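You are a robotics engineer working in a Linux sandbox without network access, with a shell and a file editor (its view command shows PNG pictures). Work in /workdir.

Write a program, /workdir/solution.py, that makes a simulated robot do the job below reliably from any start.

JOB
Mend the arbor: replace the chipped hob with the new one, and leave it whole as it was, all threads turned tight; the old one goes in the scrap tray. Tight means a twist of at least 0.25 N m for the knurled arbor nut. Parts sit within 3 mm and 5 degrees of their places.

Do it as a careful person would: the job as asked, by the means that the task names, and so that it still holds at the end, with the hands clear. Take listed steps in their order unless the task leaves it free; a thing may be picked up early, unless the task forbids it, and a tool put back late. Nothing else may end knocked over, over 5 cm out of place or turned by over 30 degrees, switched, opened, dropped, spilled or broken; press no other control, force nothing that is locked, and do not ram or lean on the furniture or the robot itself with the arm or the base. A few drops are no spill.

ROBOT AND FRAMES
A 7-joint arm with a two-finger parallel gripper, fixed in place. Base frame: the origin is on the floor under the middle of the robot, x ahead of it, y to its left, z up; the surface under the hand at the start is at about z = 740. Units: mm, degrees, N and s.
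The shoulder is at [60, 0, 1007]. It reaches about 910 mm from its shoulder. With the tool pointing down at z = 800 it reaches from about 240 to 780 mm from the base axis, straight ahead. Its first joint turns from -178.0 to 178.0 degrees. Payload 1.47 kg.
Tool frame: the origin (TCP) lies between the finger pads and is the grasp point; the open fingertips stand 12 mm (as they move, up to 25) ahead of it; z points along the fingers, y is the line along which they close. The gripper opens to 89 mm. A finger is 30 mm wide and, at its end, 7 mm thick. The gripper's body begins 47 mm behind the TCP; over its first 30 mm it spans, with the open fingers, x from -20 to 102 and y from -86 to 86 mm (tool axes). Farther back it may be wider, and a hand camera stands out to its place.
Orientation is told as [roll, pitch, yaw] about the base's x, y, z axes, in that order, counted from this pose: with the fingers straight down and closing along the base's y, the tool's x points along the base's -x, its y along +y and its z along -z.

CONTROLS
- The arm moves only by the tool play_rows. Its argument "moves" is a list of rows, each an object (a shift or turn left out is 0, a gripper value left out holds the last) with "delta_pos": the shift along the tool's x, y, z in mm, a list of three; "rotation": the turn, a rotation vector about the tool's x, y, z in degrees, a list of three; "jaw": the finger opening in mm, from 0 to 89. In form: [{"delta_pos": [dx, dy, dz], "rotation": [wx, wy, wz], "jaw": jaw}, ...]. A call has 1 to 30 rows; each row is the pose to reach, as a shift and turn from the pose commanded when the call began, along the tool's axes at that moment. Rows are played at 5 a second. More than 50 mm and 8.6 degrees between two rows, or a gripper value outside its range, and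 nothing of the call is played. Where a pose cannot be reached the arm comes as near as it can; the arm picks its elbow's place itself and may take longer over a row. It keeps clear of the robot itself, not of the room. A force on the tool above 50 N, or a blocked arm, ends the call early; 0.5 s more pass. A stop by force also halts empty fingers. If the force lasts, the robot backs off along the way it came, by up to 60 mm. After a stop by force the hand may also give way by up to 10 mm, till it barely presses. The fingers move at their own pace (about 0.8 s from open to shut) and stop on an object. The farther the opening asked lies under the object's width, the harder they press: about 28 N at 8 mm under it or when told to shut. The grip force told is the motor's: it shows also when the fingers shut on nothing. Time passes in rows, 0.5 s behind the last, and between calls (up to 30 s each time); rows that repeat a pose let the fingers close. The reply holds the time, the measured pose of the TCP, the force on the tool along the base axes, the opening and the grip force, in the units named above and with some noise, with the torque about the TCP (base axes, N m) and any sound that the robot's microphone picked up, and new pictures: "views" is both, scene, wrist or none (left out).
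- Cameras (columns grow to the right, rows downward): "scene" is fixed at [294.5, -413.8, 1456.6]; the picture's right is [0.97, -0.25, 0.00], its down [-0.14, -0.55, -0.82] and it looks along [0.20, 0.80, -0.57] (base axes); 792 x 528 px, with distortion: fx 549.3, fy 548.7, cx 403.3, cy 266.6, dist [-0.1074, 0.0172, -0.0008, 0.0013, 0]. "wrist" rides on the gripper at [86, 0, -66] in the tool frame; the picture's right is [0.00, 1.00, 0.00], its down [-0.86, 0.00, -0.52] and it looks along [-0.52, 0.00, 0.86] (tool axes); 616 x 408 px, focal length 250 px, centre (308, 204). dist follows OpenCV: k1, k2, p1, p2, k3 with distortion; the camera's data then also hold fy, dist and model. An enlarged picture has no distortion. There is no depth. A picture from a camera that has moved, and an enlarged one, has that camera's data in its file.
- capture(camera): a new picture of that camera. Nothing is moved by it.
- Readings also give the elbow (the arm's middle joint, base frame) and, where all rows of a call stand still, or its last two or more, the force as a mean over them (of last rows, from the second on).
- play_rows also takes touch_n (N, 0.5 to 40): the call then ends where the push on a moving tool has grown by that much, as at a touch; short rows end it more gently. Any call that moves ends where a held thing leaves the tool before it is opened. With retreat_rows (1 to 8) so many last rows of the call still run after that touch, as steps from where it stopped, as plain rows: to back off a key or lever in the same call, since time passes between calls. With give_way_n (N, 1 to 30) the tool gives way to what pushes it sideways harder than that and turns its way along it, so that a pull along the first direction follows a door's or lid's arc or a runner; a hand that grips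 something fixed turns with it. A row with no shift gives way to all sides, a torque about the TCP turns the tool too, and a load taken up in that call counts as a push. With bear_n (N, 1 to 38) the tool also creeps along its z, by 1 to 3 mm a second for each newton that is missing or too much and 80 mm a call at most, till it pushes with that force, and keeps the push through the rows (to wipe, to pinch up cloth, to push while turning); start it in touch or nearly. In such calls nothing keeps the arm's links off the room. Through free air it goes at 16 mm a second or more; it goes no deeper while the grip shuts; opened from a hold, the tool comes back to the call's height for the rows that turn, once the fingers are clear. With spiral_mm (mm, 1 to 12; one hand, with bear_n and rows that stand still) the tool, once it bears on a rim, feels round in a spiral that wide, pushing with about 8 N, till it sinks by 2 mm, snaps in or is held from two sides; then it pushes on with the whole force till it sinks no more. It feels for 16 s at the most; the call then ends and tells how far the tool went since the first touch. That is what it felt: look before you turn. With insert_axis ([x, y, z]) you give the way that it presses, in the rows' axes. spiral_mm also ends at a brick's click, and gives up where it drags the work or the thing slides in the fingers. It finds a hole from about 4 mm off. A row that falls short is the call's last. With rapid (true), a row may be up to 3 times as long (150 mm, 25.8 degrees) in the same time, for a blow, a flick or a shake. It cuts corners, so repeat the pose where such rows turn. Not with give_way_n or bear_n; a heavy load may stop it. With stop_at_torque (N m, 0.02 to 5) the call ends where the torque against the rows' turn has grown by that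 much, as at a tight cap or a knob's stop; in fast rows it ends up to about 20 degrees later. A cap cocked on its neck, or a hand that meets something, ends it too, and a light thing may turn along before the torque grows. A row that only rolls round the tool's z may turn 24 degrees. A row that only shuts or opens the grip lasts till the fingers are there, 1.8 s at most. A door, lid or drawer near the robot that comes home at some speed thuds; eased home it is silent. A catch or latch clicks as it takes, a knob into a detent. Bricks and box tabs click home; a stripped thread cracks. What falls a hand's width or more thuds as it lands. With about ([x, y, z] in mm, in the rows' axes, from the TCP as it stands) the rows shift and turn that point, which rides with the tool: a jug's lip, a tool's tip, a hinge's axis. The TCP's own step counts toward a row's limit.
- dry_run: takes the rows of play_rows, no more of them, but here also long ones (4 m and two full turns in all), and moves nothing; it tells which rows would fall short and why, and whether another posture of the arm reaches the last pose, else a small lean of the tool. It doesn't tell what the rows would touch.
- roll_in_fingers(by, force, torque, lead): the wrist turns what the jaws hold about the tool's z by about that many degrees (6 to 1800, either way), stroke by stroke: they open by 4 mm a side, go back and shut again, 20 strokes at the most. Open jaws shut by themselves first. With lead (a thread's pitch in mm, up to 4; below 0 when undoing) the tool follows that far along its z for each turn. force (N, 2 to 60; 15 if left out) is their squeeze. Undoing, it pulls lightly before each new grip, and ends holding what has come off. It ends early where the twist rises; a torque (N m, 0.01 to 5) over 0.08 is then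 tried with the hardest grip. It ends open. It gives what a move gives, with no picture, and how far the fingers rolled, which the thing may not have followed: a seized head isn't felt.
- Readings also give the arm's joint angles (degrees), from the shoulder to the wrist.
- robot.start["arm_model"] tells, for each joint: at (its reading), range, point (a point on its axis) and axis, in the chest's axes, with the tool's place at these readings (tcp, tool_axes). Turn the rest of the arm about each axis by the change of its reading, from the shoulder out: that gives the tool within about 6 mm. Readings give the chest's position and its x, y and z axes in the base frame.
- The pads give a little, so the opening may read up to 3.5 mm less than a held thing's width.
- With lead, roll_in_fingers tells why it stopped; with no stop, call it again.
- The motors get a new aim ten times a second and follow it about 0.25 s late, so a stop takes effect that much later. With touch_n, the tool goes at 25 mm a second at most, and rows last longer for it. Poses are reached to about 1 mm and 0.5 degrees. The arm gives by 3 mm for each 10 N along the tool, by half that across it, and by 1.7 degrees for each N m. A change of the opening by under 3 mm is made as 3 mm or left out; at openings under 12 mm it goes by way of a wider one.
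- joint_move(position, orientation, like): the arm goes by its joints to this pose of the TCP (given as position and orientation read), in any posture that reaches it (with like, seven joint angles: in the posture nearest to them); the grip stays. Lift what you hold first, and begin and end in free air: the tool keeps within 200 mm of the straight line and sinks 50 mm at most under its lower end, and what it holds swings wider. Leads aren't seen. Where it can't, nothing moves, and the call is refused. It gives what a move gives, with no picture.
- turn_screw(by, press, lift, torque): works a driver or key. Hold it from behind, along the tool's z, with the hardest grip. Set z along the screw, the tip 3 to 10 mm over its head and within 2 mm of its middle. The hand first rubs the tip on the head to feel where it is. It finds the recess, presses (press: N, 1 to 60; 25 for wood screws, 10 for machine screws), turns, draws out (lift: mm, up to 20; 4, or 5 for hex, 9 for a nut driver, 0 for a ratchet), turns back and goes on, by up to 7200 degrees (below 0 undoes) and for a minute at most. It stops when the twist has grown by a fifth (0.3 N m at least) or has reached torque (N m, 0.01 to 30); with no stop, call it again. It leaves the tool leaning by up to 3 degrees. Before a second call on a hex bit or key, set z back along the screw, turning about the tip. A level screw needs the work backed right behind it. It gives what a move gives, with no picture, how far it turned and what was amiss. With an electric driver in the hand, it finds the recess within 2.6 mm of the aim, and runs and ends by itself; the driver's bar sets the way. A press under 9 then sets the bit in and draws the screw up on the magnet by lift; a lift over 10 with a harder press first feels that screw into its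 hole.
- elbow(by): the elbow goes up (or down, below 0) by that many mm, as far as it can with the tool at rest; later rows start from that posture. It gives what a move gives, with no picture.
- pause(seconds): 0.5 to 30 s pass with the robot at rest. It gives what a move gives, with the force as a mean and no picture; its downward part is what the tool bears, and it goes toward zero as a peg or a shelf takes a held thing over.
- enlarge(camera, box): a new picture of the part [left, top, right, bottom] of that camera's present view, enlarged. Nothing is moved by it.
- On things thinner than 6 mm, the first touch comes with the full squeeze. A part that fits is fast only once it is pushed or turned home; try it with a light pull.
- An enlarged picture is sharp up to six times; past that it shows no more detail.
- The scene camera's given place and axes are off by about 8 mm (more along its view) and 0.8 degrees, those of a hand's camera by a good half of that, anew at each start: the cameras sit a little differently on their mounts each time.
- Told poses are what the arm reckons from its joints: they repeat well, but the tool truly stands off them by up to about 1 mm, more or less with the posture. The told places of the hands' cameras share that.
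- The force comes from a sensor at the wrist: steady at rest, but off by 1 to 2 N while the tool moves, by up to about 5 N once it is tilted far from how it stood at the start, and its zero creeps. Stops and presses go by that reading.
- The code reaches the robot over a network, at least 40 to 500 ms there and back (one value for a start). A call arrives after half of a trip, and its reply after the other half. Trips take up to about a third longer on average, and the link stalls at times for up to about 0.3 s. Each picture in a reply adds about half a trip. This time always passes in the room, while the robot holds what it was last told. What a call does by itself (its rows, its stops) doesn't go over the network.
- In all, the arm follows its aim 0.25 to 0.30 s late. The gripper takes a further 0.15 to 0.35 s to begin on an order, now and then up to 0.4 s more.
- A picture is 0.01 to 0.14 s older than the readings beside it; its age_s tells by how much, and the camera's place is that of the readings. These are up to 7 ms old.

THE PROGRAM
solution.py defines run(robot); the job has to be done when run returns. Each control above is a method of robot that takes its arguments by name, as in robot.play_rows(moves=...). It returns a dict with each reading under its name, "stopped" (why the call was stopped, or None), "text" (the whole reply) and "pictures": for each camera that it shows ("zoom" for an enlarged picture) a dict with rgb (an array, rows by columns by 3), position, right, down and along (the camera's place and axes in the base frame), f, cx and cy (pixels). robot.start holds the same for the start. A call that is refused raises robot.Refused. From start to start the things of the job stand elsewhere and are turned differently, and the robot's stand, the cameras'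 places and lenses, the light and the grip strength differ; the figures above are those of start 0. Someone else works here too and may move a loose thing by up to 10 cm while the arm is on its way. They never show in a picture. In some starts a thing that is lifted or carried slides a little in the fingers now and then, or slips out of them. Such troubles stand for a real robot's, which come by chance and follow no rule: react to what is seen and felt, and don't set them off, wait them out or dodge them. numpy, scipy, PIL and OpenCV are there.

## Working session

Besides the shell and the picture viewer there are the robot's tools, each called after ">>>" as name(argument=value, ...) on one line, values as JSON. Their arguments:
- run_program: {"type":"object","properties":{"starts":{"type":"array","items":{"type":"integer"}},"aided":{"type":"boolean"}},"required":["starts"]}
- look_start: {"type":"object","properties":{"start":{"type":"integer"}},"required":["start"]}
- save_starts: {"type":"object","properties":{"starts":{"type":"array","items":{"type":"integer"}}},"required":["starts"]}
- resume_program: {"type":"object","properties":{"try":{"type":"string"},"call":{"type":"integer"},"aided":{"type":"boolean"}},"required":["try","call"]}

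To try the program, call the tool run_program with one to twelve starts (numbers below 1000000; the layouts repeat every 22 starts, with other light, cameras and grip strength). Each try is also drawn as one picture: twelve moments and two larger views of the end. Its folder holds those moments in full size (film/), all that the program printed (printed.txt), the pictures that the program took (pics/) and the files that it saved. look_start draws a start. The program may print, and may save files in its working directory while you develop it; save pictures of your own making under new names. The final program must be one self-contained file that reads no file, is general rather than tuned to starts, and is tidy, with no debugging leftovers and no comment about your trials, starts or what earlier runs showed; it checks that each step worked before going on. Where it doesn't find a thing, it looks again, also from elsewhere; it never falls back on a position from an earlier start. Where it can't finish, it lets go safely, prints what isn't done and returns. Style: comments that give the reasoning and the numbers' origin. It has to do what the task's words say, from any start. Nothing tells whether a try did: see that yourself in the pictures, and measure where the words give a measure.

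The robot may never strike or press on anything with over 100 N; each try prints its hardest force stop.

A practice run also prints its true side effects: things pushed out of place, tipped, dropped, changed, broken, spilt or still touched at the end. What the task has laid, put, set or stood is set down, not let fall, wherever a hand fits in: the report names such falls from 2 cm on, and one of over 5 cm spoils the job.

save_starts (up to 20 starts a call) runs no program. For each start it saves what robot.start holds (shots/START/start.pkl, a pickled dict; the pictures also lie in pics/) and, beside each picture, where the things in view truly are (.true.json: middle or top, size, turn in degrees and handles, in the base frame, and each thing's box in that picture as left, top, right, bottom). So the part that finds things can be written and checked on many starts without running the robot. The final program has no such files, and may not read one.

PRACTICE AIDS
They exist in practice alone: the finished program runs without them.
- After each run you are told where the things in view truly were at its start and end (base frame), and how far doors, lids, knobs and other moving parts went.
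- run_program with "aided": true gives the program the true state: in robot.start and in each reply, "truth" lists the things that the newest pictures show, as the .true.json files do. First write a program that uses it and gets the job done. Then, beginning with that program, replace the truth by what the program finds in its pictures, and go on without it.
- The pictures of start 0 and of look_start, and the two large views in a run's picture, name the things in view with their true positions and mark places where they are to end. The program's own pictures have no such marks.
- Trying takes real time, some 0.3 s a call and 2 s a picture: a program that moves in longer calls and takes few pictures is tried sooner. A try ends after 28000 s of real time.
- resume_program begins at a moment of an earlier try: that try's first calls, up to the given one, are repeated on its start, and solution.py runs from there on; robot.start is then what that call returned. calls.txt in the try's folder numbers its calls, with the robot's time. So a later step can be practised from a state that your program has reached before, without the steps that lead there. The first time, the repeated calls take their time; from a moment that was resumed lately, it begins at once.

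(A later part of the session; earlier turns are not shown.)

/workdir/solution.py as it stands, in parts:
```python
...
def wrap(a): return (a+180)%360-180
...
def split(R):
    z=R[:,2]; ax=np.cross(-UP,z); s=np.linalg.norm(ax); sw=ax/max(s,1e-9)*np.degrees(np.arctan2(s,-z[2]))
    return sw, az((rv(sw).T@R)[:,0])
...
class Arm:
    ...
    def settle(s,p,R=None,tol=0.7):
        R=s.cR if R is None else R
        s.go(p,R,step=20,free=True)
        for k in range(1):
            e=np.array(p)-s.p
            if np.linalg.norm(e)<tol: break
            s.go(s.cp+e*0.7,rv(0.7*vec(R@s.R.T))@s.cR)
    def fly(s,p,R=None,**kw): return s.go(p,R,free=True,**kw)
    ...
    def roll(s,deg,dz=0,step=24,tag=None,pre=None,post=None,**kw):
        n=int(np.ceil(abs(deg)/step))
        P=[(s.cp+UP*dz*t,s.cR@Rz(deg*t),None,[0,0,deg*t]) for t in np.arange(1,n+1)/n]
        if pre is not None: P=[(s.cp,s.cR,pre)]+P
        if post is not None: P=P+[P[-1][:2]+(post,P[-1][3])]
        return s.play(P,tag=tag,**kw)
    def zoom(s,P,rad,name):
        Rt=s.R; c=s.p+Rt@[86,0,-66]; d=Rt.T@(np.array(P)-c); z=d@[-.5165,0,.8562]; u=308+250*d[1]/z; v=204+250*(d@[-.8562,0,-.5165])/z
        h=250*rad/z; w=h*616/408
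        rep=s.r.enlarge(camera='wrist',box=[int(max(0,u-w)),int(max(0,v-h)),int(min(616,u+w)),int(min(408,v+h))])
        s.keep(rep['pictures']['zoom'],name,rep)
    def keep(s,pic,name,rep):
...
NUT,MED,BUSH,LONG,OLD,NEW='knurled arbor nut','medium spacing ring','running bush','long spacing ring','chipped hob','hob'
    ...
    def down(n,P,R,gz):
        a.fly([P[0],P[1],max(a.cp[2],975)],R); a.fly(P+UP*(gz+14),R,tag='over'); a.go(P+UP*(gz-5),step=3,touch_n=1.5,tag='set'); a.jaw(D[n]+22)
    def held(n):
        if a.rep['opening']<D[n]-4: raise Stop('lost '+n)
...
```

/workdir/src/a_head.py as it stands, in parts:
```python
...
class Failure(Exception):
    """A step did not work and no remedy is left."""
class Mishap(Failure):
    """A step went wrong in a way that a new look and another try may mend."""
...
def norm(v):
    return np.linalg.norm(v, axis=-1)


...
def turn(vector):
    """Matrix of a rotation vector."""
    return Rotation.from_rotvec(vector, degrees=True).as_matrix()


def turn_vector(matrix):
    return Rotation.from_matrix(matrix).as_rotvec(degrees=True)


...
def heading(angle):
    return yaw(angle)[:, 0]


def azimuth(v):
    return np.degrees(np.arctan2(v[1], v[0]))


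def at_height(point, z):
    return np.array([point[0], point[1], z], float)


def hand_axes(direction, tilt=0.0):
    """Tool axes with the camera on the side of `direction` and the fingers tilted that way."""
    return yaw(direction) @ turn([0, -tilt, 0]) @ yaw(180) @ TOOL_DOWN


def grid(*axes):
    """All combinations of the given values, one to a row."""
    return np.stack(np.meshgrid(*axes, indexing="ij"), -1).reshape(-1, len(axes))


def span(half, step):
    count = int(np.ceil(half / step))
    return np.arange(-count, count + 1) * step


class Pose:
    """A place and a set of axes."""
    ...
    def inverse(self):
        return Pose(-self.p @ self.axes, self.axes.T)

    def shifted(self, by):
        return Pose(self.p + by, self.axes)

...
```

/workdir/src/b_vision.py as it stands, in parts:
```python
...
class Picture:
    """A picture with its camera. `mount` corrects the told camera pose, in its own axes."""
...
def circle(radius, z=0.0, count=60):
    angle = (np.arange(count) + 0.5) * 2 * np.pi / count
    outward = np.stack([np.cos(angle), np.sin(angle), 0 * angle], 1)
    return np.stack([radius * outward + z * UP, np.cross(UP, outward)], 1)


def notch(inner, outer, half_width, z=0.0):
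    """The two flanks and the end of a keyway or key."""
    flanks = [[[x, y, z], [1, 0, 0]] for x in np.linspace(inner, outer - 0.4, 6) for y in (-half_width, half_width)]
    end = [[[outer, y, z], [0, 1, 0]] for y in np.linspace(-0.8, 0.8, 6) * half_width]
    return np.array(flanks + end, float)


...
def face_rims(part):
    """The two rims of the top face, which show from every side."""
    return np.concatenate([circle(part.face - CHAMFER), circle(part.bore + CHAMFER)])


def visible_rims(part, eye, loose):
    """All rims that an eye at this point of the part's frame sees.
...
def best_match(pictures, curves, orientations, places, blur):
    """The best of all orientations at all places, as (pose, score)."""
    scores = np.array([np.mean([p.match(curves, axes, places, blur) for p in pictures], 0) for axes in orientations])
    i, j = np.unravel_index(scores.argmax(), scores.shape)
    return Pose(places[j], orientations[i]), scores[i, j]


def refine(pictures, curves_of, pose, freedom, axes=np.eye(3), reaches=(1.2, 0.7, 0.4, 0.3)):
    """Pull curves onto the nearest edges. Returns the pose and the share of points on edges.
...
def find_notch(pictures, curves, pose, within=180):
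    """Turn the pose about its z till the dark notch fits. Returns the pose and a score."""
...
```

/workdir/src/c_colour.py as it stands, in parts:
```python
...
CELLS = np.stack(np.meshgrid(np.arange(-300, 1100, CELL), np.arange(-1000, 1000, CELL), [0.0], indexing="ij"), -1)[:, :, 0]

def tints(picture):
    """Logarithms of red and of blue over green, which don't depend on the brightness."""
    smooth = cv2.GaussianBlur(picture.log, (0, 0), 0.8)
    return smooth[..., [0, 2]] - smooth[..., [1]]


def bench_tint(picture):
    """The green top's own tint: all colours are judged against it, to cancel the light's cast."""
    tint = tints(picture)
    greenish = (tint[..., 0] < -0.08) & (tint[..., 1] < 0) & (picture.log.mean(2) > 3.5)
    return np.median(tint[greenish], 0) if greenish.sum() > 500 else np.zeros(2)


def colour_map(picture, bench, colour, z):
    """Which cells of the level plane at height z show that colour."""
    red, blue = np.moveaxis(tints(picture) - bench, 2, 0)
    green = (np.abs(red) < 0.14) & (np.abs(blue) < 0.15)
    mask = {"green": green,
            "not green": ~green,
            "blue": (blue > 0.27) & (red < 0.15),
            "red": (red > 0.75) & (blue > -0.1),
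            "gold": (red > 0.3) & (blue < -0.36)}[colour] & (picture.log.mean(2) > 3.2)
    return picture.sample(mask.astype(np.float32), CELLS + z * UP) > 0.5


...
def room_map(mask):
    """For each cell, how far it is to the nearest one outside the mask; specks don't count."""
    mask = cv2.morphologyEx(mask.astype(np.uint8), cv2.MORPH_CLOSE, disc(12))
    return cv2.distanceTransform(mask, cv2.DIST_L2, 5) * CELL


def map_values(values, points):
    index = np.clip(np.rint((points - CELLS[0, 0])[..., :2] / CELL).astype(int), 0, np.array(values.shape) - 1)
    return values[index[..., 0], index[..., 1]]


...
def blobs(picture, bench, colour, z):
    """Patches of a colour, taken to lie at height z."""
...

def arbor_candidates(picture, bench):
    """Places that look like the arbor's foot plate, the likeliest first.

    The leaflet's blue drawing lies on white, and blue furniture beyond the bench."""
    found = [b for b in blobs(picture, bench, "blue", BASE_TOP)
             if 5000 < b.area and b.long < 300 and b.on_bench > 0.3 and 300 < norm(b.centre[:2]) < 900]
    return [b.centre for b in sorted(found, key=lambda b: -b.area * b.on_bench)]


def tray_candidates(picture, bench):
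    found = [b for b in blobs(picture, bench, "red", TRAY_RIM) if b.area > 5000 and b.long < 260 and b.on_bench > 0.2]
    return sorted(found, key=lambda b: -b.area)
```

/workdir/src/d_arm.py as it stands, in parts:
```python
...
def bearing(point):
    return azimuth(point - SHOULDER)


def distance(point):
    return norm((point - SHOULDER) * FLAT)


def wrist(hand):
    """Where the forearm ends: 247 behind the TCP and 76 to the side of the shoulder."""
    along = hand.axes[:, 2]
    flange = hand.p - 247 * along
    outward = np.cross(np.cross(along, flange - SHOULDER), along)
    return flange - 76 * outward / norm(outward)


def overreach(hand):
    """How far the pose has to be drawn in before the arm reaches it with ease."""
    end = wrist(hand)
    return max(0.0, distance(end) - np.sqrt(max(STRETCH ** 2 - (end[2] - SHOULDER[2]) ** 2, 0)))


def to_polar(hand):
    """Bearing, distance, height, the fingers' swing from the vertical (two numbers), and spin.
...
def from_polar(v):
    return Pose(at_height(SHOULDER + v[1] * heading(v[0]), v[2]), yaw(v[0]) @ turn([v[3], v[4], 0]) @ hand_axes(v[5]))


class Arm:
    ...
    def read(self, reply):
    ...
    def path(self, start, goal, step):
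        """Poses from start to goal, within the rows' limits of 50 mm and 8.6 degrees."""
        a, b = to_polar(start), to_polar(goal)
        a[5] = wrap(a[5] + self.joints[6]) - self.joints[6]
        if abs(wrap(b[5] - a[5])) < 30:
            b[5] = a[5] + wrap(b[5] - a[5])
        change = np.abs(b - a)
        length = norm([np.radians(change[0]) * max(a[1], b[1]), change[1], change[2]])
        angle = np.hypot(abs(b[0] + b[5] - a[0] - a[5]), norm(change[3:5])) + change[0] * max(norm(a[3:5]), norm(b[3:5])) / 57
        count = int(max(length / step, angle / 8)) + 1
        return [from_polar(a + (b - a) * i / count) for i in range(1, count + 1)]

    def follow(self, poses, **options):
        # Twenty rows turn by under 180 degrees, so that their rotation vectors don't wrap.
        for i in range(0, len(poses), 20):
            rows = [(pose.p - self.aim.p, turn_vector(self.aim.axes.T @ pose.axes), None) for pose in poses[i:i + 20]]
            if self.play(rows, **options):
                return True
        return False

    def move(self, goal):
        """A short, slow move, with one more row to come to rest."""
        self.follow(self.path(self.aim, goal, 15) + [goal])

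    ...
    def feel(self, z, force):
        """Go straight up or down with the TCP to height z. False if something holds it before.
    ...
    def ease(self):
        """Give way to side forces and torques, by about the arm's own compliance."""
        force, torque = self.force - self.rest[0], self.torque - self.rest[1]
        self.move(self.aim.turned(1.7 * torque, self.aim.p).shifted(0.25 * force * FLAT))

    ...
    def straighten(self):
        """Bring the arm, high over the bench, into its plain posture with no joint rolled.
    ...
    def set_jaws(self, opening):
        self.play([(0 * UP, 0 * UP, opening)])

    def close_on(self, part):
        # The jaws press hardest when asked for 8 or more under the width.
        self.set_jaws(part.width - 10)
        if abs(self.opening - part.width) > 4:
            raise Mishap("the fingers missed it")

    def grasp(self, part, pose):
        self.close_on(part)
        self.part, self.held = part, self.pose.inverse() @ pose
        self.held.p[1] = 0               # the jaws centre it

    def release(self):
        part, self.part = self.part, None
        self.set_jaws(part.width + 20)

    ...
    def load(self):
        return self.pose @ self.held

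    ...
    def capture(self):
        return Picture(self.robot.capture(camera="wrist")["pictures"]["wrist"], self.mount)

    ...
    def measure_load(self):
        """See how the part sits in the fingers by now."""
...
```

```bash
cd /workdir && python3 - <<'EOF'
p='/workdir/src/c_colour.py'; s=open(p).read()
a=s.index('def tints('); b=s.index('    green = (np.abs(red)')
s=s[:a]+'''def tints(picture):
    """Logarithms of red and of blue over green, which don't depend on the brightness.

    They are counted from those of the green bench top, to cancel the light's cast."""
    smooth = cv2.GaussianBlur(picture.log, (0, 0), 0.8)
    tint = smooth[..., [0, 2]] - smooth[..., [1]]
    bench = (tint[..., 0] < -0.08) & (tint[..., 1] < 0) & (smooth.mean(2) > 3.5)
    return np.moveaxis(tint - (np.median(tint[bench], 0) if bench.sum() > 500 else 0), 2, 0)


def colour_map(picture, colour, z):
    """Which cells of the level plane at height z show that colour."""
    red, blue = tints(picture)
'''+s[b:]
s=s.replace('picture, bench, ','picture, ').replace('(picture, bench)','(picture)')
s=s.replace('''if b.area > 5000 and b.long < 260 and b.on_bench > 0.2]
    return sorted(found, key=lambda b: -b.area)''','''if 115 < b.short and b.long < 200 and b.area > 12000]
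    return [b.centre for b in sorted(found, key=lambda b: -b.area)]''')
s=s.replace('''def tray_candidates(picture):
''','''def tray_candidates(picture):
    """Places that look like the whole of the tray; a part of it would give a wrong middle."""
''')
open(p,'w').write(s)
EOF
cat > src/e_scout.py <<'EOF'
# ---------------------------------------------------------------- looking, and finding the way

# With an upright hand, straight down is at the very edge of the picture. This tilt brings
# it near the middle and keeps the fingers and their load out of the line of sight.
LOOK_TILT = 20.0

# Balls (x, y, z, radius in the tool frame) that cover fingers, palm, camera and flange.
HAND = np.array([[0, -45, 0, 18], [0, 45, 0, 18], [0, -60, -28, 24], [0, 60, -28, 24],
                 [0, -60, -62, 28], [0, 0, -70, 30], [0, 60, -62, 28], [86, 0, -66, 26], [50, 0, -95, 25],
                 [-30, 0, -102, 28], [0, 0, -120, 45], [0, 0, -170, 45], [0, 0, -230, 50]], float)

UPRIGHT = [np.eye(3)]
LEANING = [turn(heading(side) * lean) for lean in (12, 24, 34) for side in np.linspace(0, 360, lean // 2, endpoint=False)]


def body(hand):
    """Centres and radii of balls that cover the hand and the forearm at its lowest."""
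    end = wrist(hand)
    forearm = end + np.outer([0, 0.15, 0.3, 0.45], SHOULDER - end)
    return np.vstack([hand @ HAND[:, :3], forearm]), np.r_[HAND[:, 3], [60] * len(forearm)]


class Scout:
    """Finds things with the hand camera, and knows where there is room."""

    def __init__(self, arm):
        self.arm = arm
        self.arbor = None                # pose of the shaft's end, x to the key
        self.key_known = False
        self.left_at = {}                # for each part, where its top was last
        self.bare = np.zeros(CELLS.shape[:2], bool)         # cells seen to be plain bench
        self.headroom = None             # distance to anything that may be taller than the tray
        self.spots = {}                  # for each part, its parking place

    def on_shaft(self, point):
        return norm((point - self.arbor.p) * FLAT) < 25 and point[2] > OLD_HOB.seat

    def gap(self, hand):
        """Least distance of hand and forearm from the arbor, the one tall thing in reach."""
        if self.arbor is None:
            return np.inf
        centres, radii = body(hand)
        beside = np.maximum(norm((centres - self.arbor.p) * FLAT) - 30, 0)
        over = np.maximum(centres[:, 2] - NUT.seat - NUT.height, 0)
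        return (np.hypot(beside, over) - radii).min()

    def awkwardness(self, hand):
        """A cost that is 0 for an upright hand, camera outward, in easy reach and with room."""
        *_, swing_x, swing_y, spin = to_polar(hand)
        centres, radii = body(hand)
        low = centres[:, 2] - radii < CLUTTER - 5
        crowding = np.maximum(radii - map_values(self.headroom, centres), 0)[low].sum()
        forbidden = overreach(hand) + max(0, abs(spin) - 150)
        if not self.on_shaft(hand.p):
            forbidden += max(0, 20 - self.gap(hand))
        return (spin / 60) ** 2 + (swing_x ** 2 + swing_y ** 2) / 15 ** 2 + crowding / 40 + 2 * forbidden

    def travel(self, goal):
        """Go up, across and down. Only short hops that keep off the arbor stay low."""
        arm = self.arm

        def raised(pose, floor):
            return pose.at(max(pose.p[2], floor))

        floor = CLUTTER + 40
        hop = arm.path(raised(arm.aim, floor), raised(goal, floor), 20)
        if norm((goal.p - arm.aim.p) * FLAT) > 150 or min(map(self.gap, hop)) < 20:
            floor = SAFE
        if arm.aim.p[2] < floor - 5:
            arm.fly(raised(arm.aim, floor))
        if floor == SAFE and abs(arm.joints[2]) > 50:
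            arm.straighten()
        if goal.p[2] < floor - 5:
            arm.fly(raised(goal, floor))
        arm.fly(goal)

    def look_from(self, eye, spin=0.0, tilt=LOOK_TILT):
        """Take the camera to that point, or as far over it as the arbor makes necessary."""
        axes = hand_axes(bearing(eye) + spin, tilt)
        hand = Pose(eye - axes @ self.arm.lens.p, axes)
        while self.gap(hand) < 20:
            hand = hand.shifted(10 * UP)
        self.travel(hand)

    def overviews(self, near):
        """Wide pictures: first from over that place, then from elsewhere."""
        for aside, nearer in ((0, 60), (0, 200), (-25, 0), (25, 0), (-55, 60), (55, 60)):
            direction = np.clip(bearing(near) + aside, -100, 100)
            self.look_from(at_height(SHOULDER + np.clip(distance(near) - nearer, 460, 720) * heading(direction), TABLE + 450))
            yield self.arm.capture()

    # ------------------------------------------------------------ the first look round

    def survey(self):
        """Find the arbor, calibrate the camera on it, and map the bare bench."""
        hints = [place for camera in ("wrist", "scene")
                 for place in arbor_candidates(Picture(self.arm.robot.start["pictures"][camera]))]
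        self.arm.straighten()
        pictures = [self.arm.wide]
        for picture in self.overviews(hints[0] if hints else self.arm.pose.p):
            pictures.append(picture)
            if any(self.calibrate(place) for place in arbor_candidates(picture)):
                break
        else:
            raise Failure("the arbor was not found")
        self.look_from(at_height(SHOULDER + 470 * heading(bearing(self.arbor.p)), TABLE + 450))
        pictures.append(self.arm.capture())
        # Each picture shows things smeared away from its camera; together they show their feet.
        self.bare = np.any([colour_map(picture, "green", TABLE) for picture in pictures], 0)
        self.headroom = room_map(self.bare | np.any([colour_map(p, "red", TRAY_FLOOR) for p in pictures], 0))
        for part in (NUT, *SPACERS, OLD_HOB):
            self.left_at[part] = at_height(self.arbor.p, part.seat + part.height)
        self.spot_for(NEW_HOB)           # it needs the most room, so it chooses first

    def calibrate(self, place):
        """Find the nut's top from five sides, and from that how the camera sits on the hand.

        The told camera pose is off by several mm, while the bores leave only tenths."""
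        top, spread, sightings = at_height(place, NUT.seat + NUT.height), 40, []
        for spin, tilt, aside, height in ((0, 20, 0, 150), (70, 20, 0, 125), (-70, 20, 0, 125), (0, 0, 70, 110), (0, 45, 0, 150)):
            self.look_from(top + aside * heading(bearing(top)) + height * UP, spin, tilt)
            picture = self.arm.zoom(top, 22 + spread)
            places = top + grid(span(spread, 0.7), span(spread, 0.7), span(9, 3))
            pose, _ = best_match([picture], face_rims(NUT), UPRIGHT, places, 0.5)
            pose, share = refine([picture], lambda eye: visible_rims(NUT, eye, loose=False), pose, [3, 3, 6] + [0.01] * 3)
            if share < 0.4:
                return False
            sightings.append((picture.told, picture.camera.inverse() @ pose.p))
            top, spread = at_height(pose.p, top[2]), 16

        def misfits(x):
            """In units of 0.3 mm. Depth, which shows only in the size, counts a quarter."""
            mount, rows = Pose(x[:3], turn(x[3:6])), []
            for told, seen in sightings:
                error, sight = (told @ mount).inverse() @ at_height(x[6:], top[2]) - seen, seen / norm(seen)
                rows.append((error - 0.75 * (error @ sight) * sight) / 0.3)
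            return np.concatenate(rows + [x[:3] / 5, x[3:6] / 0.4])         # the told tolerances

        fit = least_squares(misfits, np.r_[np.zeros(6), top[:2]])
        if np.abs(fit.fun).max() > 4:    # a wrong match, or the arbor was moved meanwhile
            return False
        self.arm.mount = Pose(fit.x[:3], turn(fit.x[3:6]))
        self.arbor = Pose(at_height(fit.x[6:], SHAFT_TOP), yaw(bearing(top) + 180))
        return True

    # ------------------------------------------------------------ parking places

    def spot_for(self, part):
        """A place on bare bench near the arbor. It is kept for the part from then on."""
        if part not in self.spots:
            room, reach = room_map(self.bare), distance(CELLS)
            outward = (CELLS - SHOULDER) * FLAT / np.maximum(reach, 1)[..., None]
            arbor = (self.arbor.p - SHOULDER) * FLAT
            away = norm((CELLS - self.arbor.p) * FLAT)
            # Behind the arbor, the forearm would have to pass over it.
            passing = np.where(outward @ arbor < reach, np.abs(np.cross(outward, arbor)[..., 2]), away)
            lacks = [(75 if part.teeth else 60) - room, 185 - away, 150 - passing, reach - 600, (450 if part.teeth else 330) - reach]
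            if part.teeth:               # the tilted hand lies low over the bench on the near side
                lacks.append(70 - map_values(room, CELLS - 75 * outward))
            cost = np.where(room > 42, away + 10 * np.maximum(lacks, 0).sum(0), np.inf)
            best = np.unravel_index(cost.argmin(), cost.shape)
            if not np.isfinite(cost[best]):
                raise Failure("there is no room on the bench")
            self.spots[part] = CELLS[best] + TABLE * UP
            self.bare &= norm(CELLS - CELLS[best] + (40 * outward[best] if part.teeth else 0)) > (70 if part.teeth else 25)
        return self.spots[part]

    def clear_spot_for(self, part):
        """The part's parking place, once a look has shown that nothing was put there since."""
        for _ in range(4):
            spot = self.spot_for(part)
            self.look_from(at_height(spot - 30 * heading(bearing(spot)), SAFE + 95))
            if map_values(room_map(colour_map(self.arm.capture(), "green", TABLE)), spot) > 36:
                return spot
            del self.spots[part]
        raise Failure("there is no room on the bench")

    def find_tray(self):
        for picture in self.overviews(self.left_at.get("tray", self.arbor.p)):
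            for place in tray_candidates(picture):
                self.left_at["tray"] = place
                return place
        raise Failure("the scrap tray was not found")

    # ------------------------------------------------------------ the arbor and the parts

    def arbor_guesses(self):
        yield self.arbor.p, 12
        for picture in self.overviews(self.arbor.p):
            for place in arbor_candidates(picture):
                yield at_height(place, SHAFT_TOP), 40

    def locate_arbor(self):
        """Measure the shaft's end and the key anew. Returns the picture."""
        if self.on_shaft(self.left_at[MEDIUM_RING]):        # it hides the key but shows a keyway
            mark = notch(11.6, 14.3, 3.1, MEDIUM_RING.seat + MEDIUM_RING.height - SHAFT_TOP)
        else:
            mark = KEY
        for guess, spread in self.arbor_guesses():
            for side in (0, 90, -90, 180):                  # the key shows only from its own side
                self.look_from(guess + 30 * self.arbor.axes @ heading(side) + 145 * UP)
                picture = self.arm.zoom(guess - 20 * UP, 22 + spread)
                places = guess + grid(span(spread, 0.6), span(spread, 0.6), [0])
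                pose, _ = best_match([picture], SHAFT_END, [self.arbor.axes], places, 0.4)
                pose, share = refine([picture], lambda eye: SHAFT_END, pose, [2, 2] + [0.01] * 4)
                if share < 0.5:
                    break
                self.key_known &= norm(pose.p - self.arbor.p) < 3
                turned, score = find_notch([picture], mark, pose, 8 if self.key_known else 180)
                self.arbor_is_at(turned if score > 0.35 else pose)
                self.key_known |= score > 0.35
                if self.key_known:
                    return picture
                guess, spread = pose.p, 12
        raise Failure("the arbor's shaft and key were not found")

    def arbor_is_at(self, pose):
        for part, place in self.left_at.items():
            if self.on_shaft(place):
                self.left_at[part] = at_height(pose.p, place[2])
        self.arbor = Pose(at_height(pose.p, SHAFT_TOP), yaw(azimuth(pose.axes[:, 0])))

    def on_arbor(self, part):
        """Pose of the part if it is the topmost on the shaft, from the height of its rim."""
        picture = self.locate_arbor()
        heights = np.arange(part.seat - 3, SHAFT_TOP + 1, 0.5) + part.height
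        places = self.arbor.p * FLAT + np.outer(heights, UP)
        pose, score = best_match([picture], circle(part.face - CHAMFER), [self.arbor.axes], places, 0.2)
        return pose if score > 0.2 else None

    def inspect(self, part, guess, spread):
        """Pose of a part whose top is near the guess, from two sides; None if it isn't there."""
        loose = guess[2] < NUT.seat
        across = heading(bearing(guess) + 90)
        pictures = []
        for side in (-40, 40):
            self.look_from(at_height(guess + side * across, max(guess[2] + 145, TABLE + 195)))
            pictures.append(self.arm.zoom(guess, part.width / 2 + spread))
        for orientations in (UPRIGHT, LEANING):
            places = guess + grid(span(spread, 0.8), span(spread, 0.8), span(6, 6))
            pose, _ = best_match(pictures[:1], face_rims(part), orientations, places, 0.6)
            # The first picture gives a line of sight, the second the place along it.
            sight = (pose.p - pictures[0].camera.p) / norm(pose.p - pictures[0].camera.p)
            places = pose.p + grid(span(16, 0.8), span(0.8, 0.4), span(0.8, 0.4)) @ [sight, across, np.cross(UP, across)]
            pose, _ = best_match(pictures, face_rims(part), orientations, places, 0.4)
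            pose, share = refine(pictures, lambda eye: visible_rims(part, eye, loose), pose, [2, 2, 3, 4, 4, 0.01])
            if share > 0.5:
                break
        else:
            return None
        if pose.lean < 4:                # within what two close views can tell
            pose = Pose(pose.p)
        if part.keyed:
            pose, score = find_notch(pictures, KEYWAY, pose)
            if score < 0.3:
                return None
        return pose

    def guesses(self, part):
        """Where to look for a part's top, and how far around: the likeliest place first."""
        if part in self.left_at:
            yield self.left_at[part], 12
        near = self.left_at.get(part, self.arbor.p)
        for picture in self.overviews(near):
            others = [place for other, place in self.left_at.items() if other is not part] + [self.arbor.p]
            found = [b for b in blobs(picture, "gold" if part is NEW_HOB else "not green", TABLE + 0.8 * part.height)
                     if 0.45 * part.width < b.short and b.long < 2 * part.width and distance(b.centre) < 820
                     and b.on_bench > 0.1 and min(norm((b.centre - place) * FLAT) for place in others) > 35]
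            for blob in sorted(found, key=lambda b: abs(b.short - part.width) + 0.05 * norm((b.centre - near) * FLAT))[:3]:
                yield at_height(blob.centre, TABLE + part.height + 6), 28
            if part is NUT:              # it may have been moved along with the arbor
                for place in arbor_candidates(picture):
                    yield at_height(place, NUT.seat + NUT.height + 3), 40

    def find(self, part):
        """Pose of the part, on the shaft or on the bench."""
        pose = None
        if part.keyed and part in self.left_at and self.on_shaft(self.left_at[part]):
            pose = self.on_arbor(part)
            if pose is None:
                self.left_at[part] = at_height(self.arbor.p, TABLE + part.height)
        for guess, spread in self.guesses(part) if pose is None else ():
            pose = self.inspect(part, guess, spread)
            if pose is not None:
                break
        if pose is None:
            raise Failure(f"the {part.name} was not found")
        if part is NUT and pose.p[2] > SHAFT_TOP:
            self.arbor_is_at(Pose(pose.p, self.arbor.axes))
        self.left_at[part] = pose.p
        return pose


EOF
cat > src/f_job.py <<'EOF'
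# ---------------------------------------------------------------- the job

NUT_START = NUT.seat + 7     # height of the nut's underside where the thread begins to bite
STROKE = 320.0               # what the last joint, with its range of 350, turns in one go
TIGHT = 0.42                 # N m: well over the 0.25 asked, even with the sensor's 0.05 of noise


def grip_on(part, direction, tilt):
    """The hand's pose in the part's frame. A tilted pad dips with its corner, 16 off its middle."""
    axes = hand_axes(direction, tilt)
    hold = part.hold + (0 if part.teeth else 16 * abs(np.sin(np.radians(tilt))))
    return Pose((hold - part.height) * UP - axes @ PADS, axes)


class Job:
    def __init__(self, robot):
        self.arm = Arm(robot)
        self.scout = Scout(self.arm)
        self.tightened = False
        self.steps = [(self.remove, part) for part in (NUT, *SPACERS, OLD_HOB)]
        self.steps += [(self.refit, part) for part in (NEW_HOB, *SPACERS[::-1], NUT)]

    def mend(self):
        """Each step looks where its part is and takes it a stage on, till it reports success."""
        self.scout.survey()
        while self.steps:
            step, part = self.steps[0]
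            for _ in range(8):
                try:
                    if step(part):
                        break
                except Mishap as mishap:
                    print(f"{part.name}: {mishap}; looking again")
                    self.free_hand(part)
            else:
                raise Failure(f"the {part.name} would not go where it belongs")
            del self.steps[0]

    def free_hand(self, part):
        """After a mishap: let go of the part where it is safe, and get the hand up and clear."""
        arm, scout = self.arm, self.scout
        if arm.part and scout.on_shaft(arm.load.p) and arm.underside < SHAFT_TOP - 2:
            self.let_go()
        elif arm.part:
            self.park()
        else:
            if arm.opening < part.width - 5:                # it has fallen somewhere under the hand
                scout.left_at[part] = arm.pose.p if scout.on_shaft(arm.pose.p) else at_height(arm.pose.p, TABLE + part.height)
            arm.set_jaws(part.width + 20)
        arm.straighten()

    # ------------------------------------------------------------ taking and setting down

    def best_grip(self, part, poses, tilts):
        """The grip that suits all these poses of the part best, and its cost.

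        A hob has flats for the pads only across opposite teeth, which begin at its keyway."""
        tips = np.array([[x, y * (part.width / 2 + 18), 22] for x in (-15, 15) for y in (-1, 1)])

        def cost(grip):
            hands = [pose @ grip for pose in poses]
            digging = max(0, TABLE + 1 - (hands[0] @ tips)[:, 2].min())
            return sum(map(self.scout.awkwardness, hands)) + 2 * digging

        step = 360 // part.teeth if part.teeth else 8
        grip = min((grip_on(part, direction, tilt) for direction in range(0, 360, step) for tilt in tilts), key=cost)
        return grip, cost(grip)

    def reach(self, part, pose, grip):
        """Come down round the part with open fingers."""
        arm, hand = self.arm, pose @ grip
        over = hand.at(SHAFT_TOP + 38 if self.scout.on_shaft(pose.p) else CLUTTER + 25)
        arm.set_jaws(part.width + 22)
        self.scout.travel(over)
        arm.settle(over)
        if not arm.feel(hand.p[2], 3):
            raise Mishap("something is in the fingers' way")
        arm.settle(hand)

    def pick(self, part, pose, grip):
        self.reach(part, pose, grip)
        self.arm.grasp(part, pose)
        self.arm.fly(self.arm.aim.at(CLUTTER + 45))
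        self.arm.measure_load()

    def hand_for(self, pose):
        return pose @ self.arm.held.inverse()

    def easiest(self, top):
        """The held part upright with its top at that point, turned as suits the hand best."""
        return min((Pose(top, yaw(angle)) for angle in range(0, 360, 6)),
                   key=lambda pose: self.scout.awkwardness(self.hand_for(pose)))

    def set_down(self, pose):
        arm, hand = self.arm, self.hand_for(pose)
        self.scout.travel(hand.shifted(45 * UP))            # well over the tray's rim
        touched = not arm.feel(hand.p[2] - 12, 2)
        if not touched or arm.pose.p[2] > hand.p[2] + 18:
            raise Mishap("it met no level place to stand on")
        self.let_go()

    def let_go(self):
        arm = self.arm
        self.scout.left_at[arm.part] = arm.load.p
        clear = SHAFT_TOP + 36 if self.scout.on_shaft(arm.load.p) else arm.aim.p[2] + 45
        arm.release()
        arm.follow(arm.path(arm.aim, arm.aim.at(clear), 15))

    def park(self):
        part = self.arm.part
        self.set_down(self.easiest(self.scout.clear_spot_for(part) + part.height * UP))

    # ------------------------------------------------------------ along the shaft

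    def over_shaft(self, part):
        return self.scout.arbor.at(SHAFT_TOP + 8 + part.height)

    def wriggle(self, sense):
        """Free a part that sticks on its way up (+1) or down (-1). True once it moves on."""
        arm = self.arm
        z, depth = arm.pose.p[2], arm.underside
        twist = np.sign(arm.torque[2] - arm.rest[1][2]) or 1
        arm.ease()
        still = np.zeros(3)
        shifts = [(size * heading(side), still) for size in (1.2, 2.4) for side in range(0, 360, int(108 / size))]
        turns = [(still, way * twist * angle * UP) for angle in range(2, 13, 2) for way in (1, -1)]
        rocks = [(still, 0.8 * heading(side)) for side in range(0, 360, 90)]
        if sense < 0 and depth > KEY_TOP + 3:               # on the shaft's end or its shoulder
            trials, push = shifts + rocks, 4
        elif sense < 0 and depth > KEY_TOP - 4:             # on the key
            trials, push = turns + rocks, 4
        else:                                               # wedged
            trials, push = rocks + turns[:2], 7
        start, centre = arm.aim.at(z + sense * push), arm.load.p
        for shift, vector in [(still, still)] + trials:
            arm.move(start.turned(vector, centre).shifted(shift))
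            if sense * (arm.pose.p[2] - z) > 2:
                return True
        arm.move(start.at(z))
        return False

    def slide(self, height, sense):
        """Take the held part along the shaft till its underside is at that height.

        The arbor isn't fixed and slides at about 10 N, so the part is coaxed, not forced."""
        arm = self.arm
        for _ in range(20):
            arm.feel(arm.pose.p[2] + height - arm.underside + 3 * sense, 5)
            if sense * (height - arm.underside) < 1.3:
                return
            if not self.wriggle(sense):
                break
        if sense * (height - arm.underside) > 3:
            raise Mishap("it sticks on the shaft")

    def put_on(self, height):
        """Bring the held part over the shaft, keyway to key, and slide it down to that height."""
        arm, part = self.arm, self.arm.part
        self.scout.locate_arbor()
        pose = self.over_shaft(part)
        if not part.keyed:
            pose = self.easiest(pose.p)
        self.scout.travel(self.hand_for(pose).shifted(12 * UP))
        arm.measure_load()
        hand = self.hand_for(pose)
        if overreach(hand) > 8 or abs(to_polar(hand)[5]) > 150:
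            raise Mishap("it sits badly in the fingers")
        arm.settle(hand)
        self.slide(height, -1)
        self.let_go()

    # ------------------------------------------------------------ the nut

    def regrip_nut(self, joint, z):
        """Open, wind the last joint to that angle, and grip again with the TCP at height z."""
        arm = self.arm
        arm.roll(joint - arm.joints[6], z - arm.aim.p[2], first=NUT.width + 12, last=NUT.width - 10)
        if abs(arm.opening - NUT.width) > 4:
            raise Mishap("the fingers missed it")

    def nut_grip(self, pose):
        """The nut's pose without lean, and an upright grip on it."""
        return Pose(pose.p, yaw(bearing(pose.p))), grip_on(NUT, 0, 0)

    def unscrew(self, pose):
        arm = self.arm
        pose, grip = self.nut_grip(pose)
        self.reach(NUT, pose, grip)
        rise, free = PITCH * STROKE / 360, NUT_START + NUT.height
        for stroke in range(12):
            top = min(pose.p[2] + stroke * rise, free)
            self.regrip_nut(STROKE / 2, top + grip.p[2])
            arm.roll(-STROKE, rise)
            if top > free - 3.5:         # a light pull tells whether the thread still holds
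                start, z = arm.aim, arm.pose.p[2]
                arm.move(start.shifted(4 * UP))
                if arm.pose.p[2] > z + 2.5:
                    return arm.grasp(NUT, arm.pose @ grip.inverse())
                arm.move(start)
        raise Mishap("it does not come off the thread")

    def screw_on(self, pose):
        arm = self.arm
        seated = NUT.seat + NUT.height
        pose, grip = self.nut_grip(pose)
        self.reach(NUT, pose, grip)
        z, rise = seated + grip.p[2] + 3, PITCH * STROKE / 360
        for stroke in range(12):
            self.regrip_nut(-STROKE / 2, z)
            # The hand sinks a little faster than the thread, to make it bite. It slows down
            # near the seat, as the stop comes about a row late.
            slow = pose.p[2] - (stroke + 1) * rise < seated + 1.5
            if arm.roll(STROKE, -rise - 1.5, step=12 if slow else 24, stop_at_torque=0.15):
                break
        else:
            raise Mishap("the thread does not bite")
        self.regrip_nut(-STROKE / 2 + 100, z)
        slack = arm.torque[2]
        for _ in range(30):
            arm.roll(3, step=1.5)
            if arm.torque[2] - slack * 0 > TIGHT:
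                break
        else:
            raise Mishap("it does not get tight")
        self.tightened = True
        arm.set_jaws(NUT.width + 20)
        self.scout.left_at[NUT] = at_height(pose.p, seated)
        arm.move(arm.aim.at(SHAFT_TOP + 36))

    # ------------------------------------------------------------ the steps

    def remove(self, part):
        """Take the part off the arbor, and park or scrap it."""
        arm, scout = self.arm, self.scout
        pose = scout.find(part)
        if not scout.on_shaft(pose.p):
            self.pick(part, pose, self.best_grip(part, [pose], span(32, 4))[0])
        else:
            if part is NUT:
                self.unscrew(pose)
            else:
                self.take_on_shaft(part, pose)
            self.slide(SHAFT_TOP + 5, +1)
            arm.measure_load()
        if part is not OLD_HOB:
            self.park()
            return True
        self.set_down(self.easiest(at_height(scout.find_tray(), TRAY_FLOOR + part.height)))
        # The tray's shorter inner side leaves the hob 35 mm either way.
        return norm((scout.find_tray() - scout.left_at[part]) * FLAT) < 40

    def take_on_shaft(self, part, pose):
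        tilts = [HOB_TILT] if part.teeth else range(0, 17, 4)
        self.reach(part, pose, self.best_grip(part, [self.over_shaft(part)], tilts)[0])
        self.arm.grasp(part, pose)
        self.arm.ease()

    def refit(self, part):
        """Take the part a stage on towards its seat. True once it is seen to sit there."""
        pose = self.scout.find(part)
        if not self.scout.on_shaft(pose.p):
            self.fetch(part, pose)
        elif pose.p[2] < part.seat + part.height + 2 and (part.keyed or self.tightened):
            return True
        elif part is NUT:
            self.screw_on(pose)
        else:
            self.take_on_shaft(part, pose)
            self.slide(part.seat, -1)
            self.let_go()
        return False

    def fetch(self, part, pose):
        """Bring a part from the bench onto the shaft, or first to where a hob can be taken low."""
        scout, goal = self.scout, self.over_shaft(part)
        if part is NUT:
            goal = Pose(goal.p, yaw(bearing(goal.p) - bearing(pose.p)) @ pose.axes)
        grip, _ = self.best_grip(part, [pose, goal], [HOB_TILT] if part.teeth else range(0, 17, 4))
        if part.teeth:
            spot = scout.spot_for(part)
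            spins = [abs(to_polar(place @ grip)[5]) for place in (pose, goal)]
            if norm((pose.p - spot) * FLAT) > 20 or pose.lean > 0 or max(spins) > 35:
                return self.stage(part, pose)
        self.pick(part, pose, grip)
        self.put_on(NUT_START if part is NUT else part.seat)

    def stage(self, part, pose):
        """Take a hob from above and stand it on its spot, turned as the low grip needs it."""
        scout, goal = self.scout, self.over_shaft(part)
        low, _ = self.best_grip(part, [goal], [HOB_TILT])

        def staged(spot):
            return Pose(spot + part.height * UP, yaw(bearing(spot) - azimuth(low.axes[:, 0])))

        self.pick(part, pose, self.best_grip(part, [pose, staged(scout.spot_for(part))], span(32, 4))[0])
        self.set_down(staged(scout.clear_spot_for(part)))


def run(robot):
    job = Job(robot)
    try:
        job.mend()
        print("The arbor is whole again with the new hob, and the old one is in the scrap tray.")
    except (Failure, robot.Refused) as trouble:
        print(f"Stopped: {trouble}.")
        print("Not done:", ", ".join(f"{step.__name__} the {part.name}" for step, part in job.steps))
        try:
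            job.free_hand(job.steps[0][1])
        except (Failure, robot.Refused) as trouble:
            print(f"The hand could not be cleared: {trouble}.")
EOF
cat > dev/shim.py <<'EOF'


# ======== development only: logging
import time as _t, traceback as _tb
np.set_printoptions(precision=1, suppress=True, linewidth=220)
_log = open("log.txt", "w"); _st = {"n": 0, "truth": {}, "pic": 0}
def L(*a): print(*a, file=_log, flush=True)
_N = {"nut": "knurled arbor nut", "medium ring": "medium spacing ring", "bush": "running bush", "long ring": "long spacing ring", "chipped hob": "chipped hob", "new hob": "hob"}
class _R:
    def __init__(s, r): s._r = r; s.start = r.start; s.Refused = r.Refused; s._see(r.start)
    def _see(s, rep):
        for t in rep.get("truth") or []:
            if "centre" in t:
                old = _st["truth"].get(t["name"]); _st["truth"][t["name"]] = t
                if old and t["name"] in ("milling arbor", "scrap tray") and (norm(np.subtract(old["centre"], t["centre"])) > 1.5 or abs(wrap(old["yaw"] - t["yaw"])) > 1.5): L("!! MOVED", t["name"], old["centre"], old["yaw"], t["centre"], t["yaw"])
    def __getattr__(s, name):
        def call(**kw):
            rep = getattr(s._r, name)(**kw); _st["n"] += 1; s._see(rep)
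            if name in ("play_rows", "joint_move"):
                o = " ".join(f"{k[:5]}={v}" for k, v in kw.items() if k in ("touch_n", "stop_at_torque"))
                import sys
                f = sys._getframe(1); names = []
                while f and len(names) < 3:
                    if f.f_code.co_name not in ("play", "follow", "w", "<listcomp>", "<genexpr>"): names.append(f.f_code.co_name)
                    f = f.f_back
                stop = (rep["stopped"] or "").replace("the force on the tool changed by as much as was asked", "touch").split("; the commanded")[0].replace("stopped in row", "@")
                L(f"  .{_st['n']} {'<'.join(names)} {o} p{np.array(rep['position'])} F{np.array(rep.get('mean force', rep['force']))} T{rep['wrist_torque']} {rep['opening']} j{[int(j) for j in rep['joint angles']]} t{rep['time']:.0f} {stop}")
                if "heard" in rep["text"]: L("!!", [l for l in rep["text"].split("\n") if "heard" in l])
            else:
                _st["pic"] += 1; L(f"  .{_st['n']} {name} pic{_st['pic']}")
            return rep
        return call
def _cmp(part, pose):
    t = _st["truth"].get(_N[part.name])
    if pose is None or t is None: return f"truth {t and (t['centre'], t['yaw'], t['tilt'])}"
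    return f"p{pose.p} lean {pose.lean:.1f} err{pose @ [0, 0, -part.height / 2] - t['centre']} yaw{wrap(azimuth(pose.axes[:, 0]) - t['yaw']):.1f} tilt {t['tilt']}"
def _wrap(owner, name, after=None, before=None):
    f = getattr(owner, name) if owner else globals()[name]
    def w(*a, **k):
        if before: before(*a, **k)
        r = f(*a, **k)
        if after: after(r, *a, **k)
        return r
    w.__name__ = name
    setattr(owner, name, w) if owner else globals().__setitem__(name, w)
for _n in ("best_match", "refine", "find_notch"):
    _wrap(None, _n, lambda r, *a, n=_n, **k: L(f"    {n} {r[0].p} lean{r[0].lean:.1f} yaw{azimuth(r[0].axes[:, 0]):.1f} {r[1]:.2f}"))
_wrap(Scout, "calibrate", lambda r, s, p: L("* calibrate", r, s.arm.mount.p, turn_vector(s.arm.mount.axes), s.arbor and s.arbor.p, _st["truth"].get("milling arbor", {}).get("centre")))
_wrap(Scout, "inspect", lambda r, s, part, g, sp: L("* inspect", part.name, g, _cmp(part, r)))
_wrap(Scout, "on_arbor", lambda r, s, part: L("* on_arbor", part.name, _cmp(part, r)))
_wrap(Scout, "locate_arbor", lambda r, s: L("* arbor", s.arbor.p, round(azimuth(s.arbor.axes[:, 0]), 1), [(t["centre"], wrap(t["yaw"] - 90)) for n, t in _st["truth"].items() if n == "milling arbor"]))
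_wrap(Scout, "find_tray", lambda r, s: L("* tray", r, _st["truth"].get("scrap tray", {}).get("centre")))
_wrap(Scout, "clear_spot_for", lambda r, s, part: L("* spot", part.name, r))
_wrap(Arm, "measure_load", lambda r, s: L("* load", s.part.name, "shift", s.held.p - _st["held"].p, "turn", turn_vector(s.held.axes @ _st["held"].axes.T), _cmp(s.part, s.load)), lambda s: _st.__setitem__("held", s.held))
_wrap(Job, "wriggle", lambda r, s, sense: L("* wriggle done", r, round(s.arm.underside, 1)), lambda s, sense: L("* wriggle", s.arm.part.name, sense, round(s.arm.underside, 1)))
_wrap(Job, "slide", lambda r, s, h, sense: L("* slid", s.arm.part.name, h, round(s.arm.underside, 1)))
_wrap(Job, "best_grip", lambda r, s, part, poses, tilts: L("* grip", part.name, [to_polar(p @ r[0]) for p in poses], round(r[1], 1)))
for _n in ("remove", "refit", "free_hand"):
    _wrap(Job, _n, None, lambda s, part, n=_n: L("==", n, part.name, "call", _st["n"]))
_run = run
_print = print
def print(*a, **k):
    _print(*a, **k)
    if "file" not in k: _print("!!", *a, file=_log, flush=True)
def run(robot):
    t0 = _t.process_time()
    try: _run(_R(robot))
    except Exception:
        L(_tb.format_exc()); print(_tb.format_exc()[-600:])
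    L("== end calls", _st["n"], "pics", _st["pic"], "cpu", round(_t.process_time() - t0))
EOF
cat > dev/build.sh <<'EOF'
#!/bin/bash
cd /workdir
cat src/[a-z]_*.py > solution.py
[ "$1" = final ] || cat dev/shim.py >> solution.py
python3 -c "import ast;ast.parse(open('solution.py').read())" && python3 -m pyflakes solution.py 2>/dev/null; wc -l solution.py
EOF
chmod +x dev/build.sh; dev/build.sh; python3 - <<'EOF'
import os; os.chdir('/tmp')
exec(open('/workdir/solution.py').read())
import pickle
class Rb: start=pickle.load(open('/workdir/shots/0/start.pkl','rb'))
a=Arm(Rb); print(a.lens.p,a.lens.axes,to_polar(a.pose)); q=from_polar(to_polar(a.pose)); print(q.p-a.pose.p,turn_vector(q.axes@a.pose.axes.T))
for g in ([−0 if 0 else 10,600,992,0,-48,0],) if 0 else ([10,600,992,0,-48,0],[-60,700,900,10,-30,150]):
    P=[a.aim]+a.path(a.aim,from_polar(np.array(g,float)),38)
    print(len(P),max(norm(p.p-q.p) for p,q in zip(P,P[1:])),max(norm(turn_vector(p.axes.T@q.axes)) for p,q in zip(P,P[1:])))
print(to_polar(Pose([600,0,900],hand_axes(20,48))))
EOF
```

```text
1339 solution.py  File "<stdin>", line 6
    for g in ([−0 if 0 else 10,600,992,0,-48,0],) if 0 else ([10,600,992,0,-48,0],[-60,700,900,10,-30,150]):
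               ^
SyntaxError: invalid character '−' (U+2212)
```

```bash
cd /workdir && wc -l src/* && python3 - <<'EOF'
import os; os.chdir('/tmp')
exec(open('/workdir/solution.py').read())
import pickle
class Rb: start=pickle.load(open('/workdir/shots/0/start.pkl','rb'))
a=Arm(Rb); print(a.lens.p,a.lens.axes*100,to_polar(a.pose)); q=from_polar(to_polar(a.pose)); print(q.p-a.pose.p,turn_vector(q.axes@a.pose.axes.T))
for g in ([10,600,992,0,-48,0],[-60,700,900,10,-30,150]):
    P=[a.aim]+a.path(a.aim,from_polar(np.array(g,float)),38)
    print(len(P),max(norm(p.p-q.p) for p,q in zip(P,P[1:])),max(norm(turn_vector(p.axes.T@q.axes)) for p,q in zip(P,P[1:])))
print(to_polar(Pose([600,0,900],hand_axes(20,48))))
rng=np.random.default_rng(0); m=[0,0]
for k in range(300):
    v=[np.array([rng.uniform(-70,70),rng.uniform(330,780),rng.uniform(800,1100),*(rng.uniform(0,50)*heading(rng.uniform(0,360))[:2]),rng.uniform(-150,150)]) for _ in range(2)]
    if k%2: v[1]=v[0]+(v[1]-v[0])*rng.uniform(0,1,6)**4
    s=from_polar(v[0]); a.joints=[0]*6+[-v[0][5]]; P=[s]+a.path(s,from_polar(v[1]),38)
    m=np.maximum(m,[max(norm(p.p-q.p) for p,q in zip(P,P[1:])),max(norm(turn_vector(p.axes.T@q.axes)) for p,q in zip(P,P[1:]))])
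print(m)
EOF
```

```text
  154 src/a_head.py
  195 src/b_vision.py
   83 src/c_colour.py
  234 src/d_arm.py
  293 src/e_scout.py
  310 src/f_job.py
 1269 total
[ 86.3  -0.  -65.8] [[  0.1 -85.6 -51.6]
 [100.    0.1   0.1]
 [ -0.1 -51.7  85.6]] [  51.2  418.9 1208.7   -0.1    0.1  128.8]
[-0.  0.  0.] [ 0. -0. -0.]
28 19.027295778814615 6.543509783541764
39 37.220939864006105 2.6032427821026296
[  0.  540.  900.   16.4 -45.1  20. ]
[38.   8.5]
```

```bash
cd /workdir && sed -i 's|angle / 8)) + 1|angle / 7.7)) + 1|' src/d_arm.py && dev/build.sh
```

```text
1339 solution.py
```

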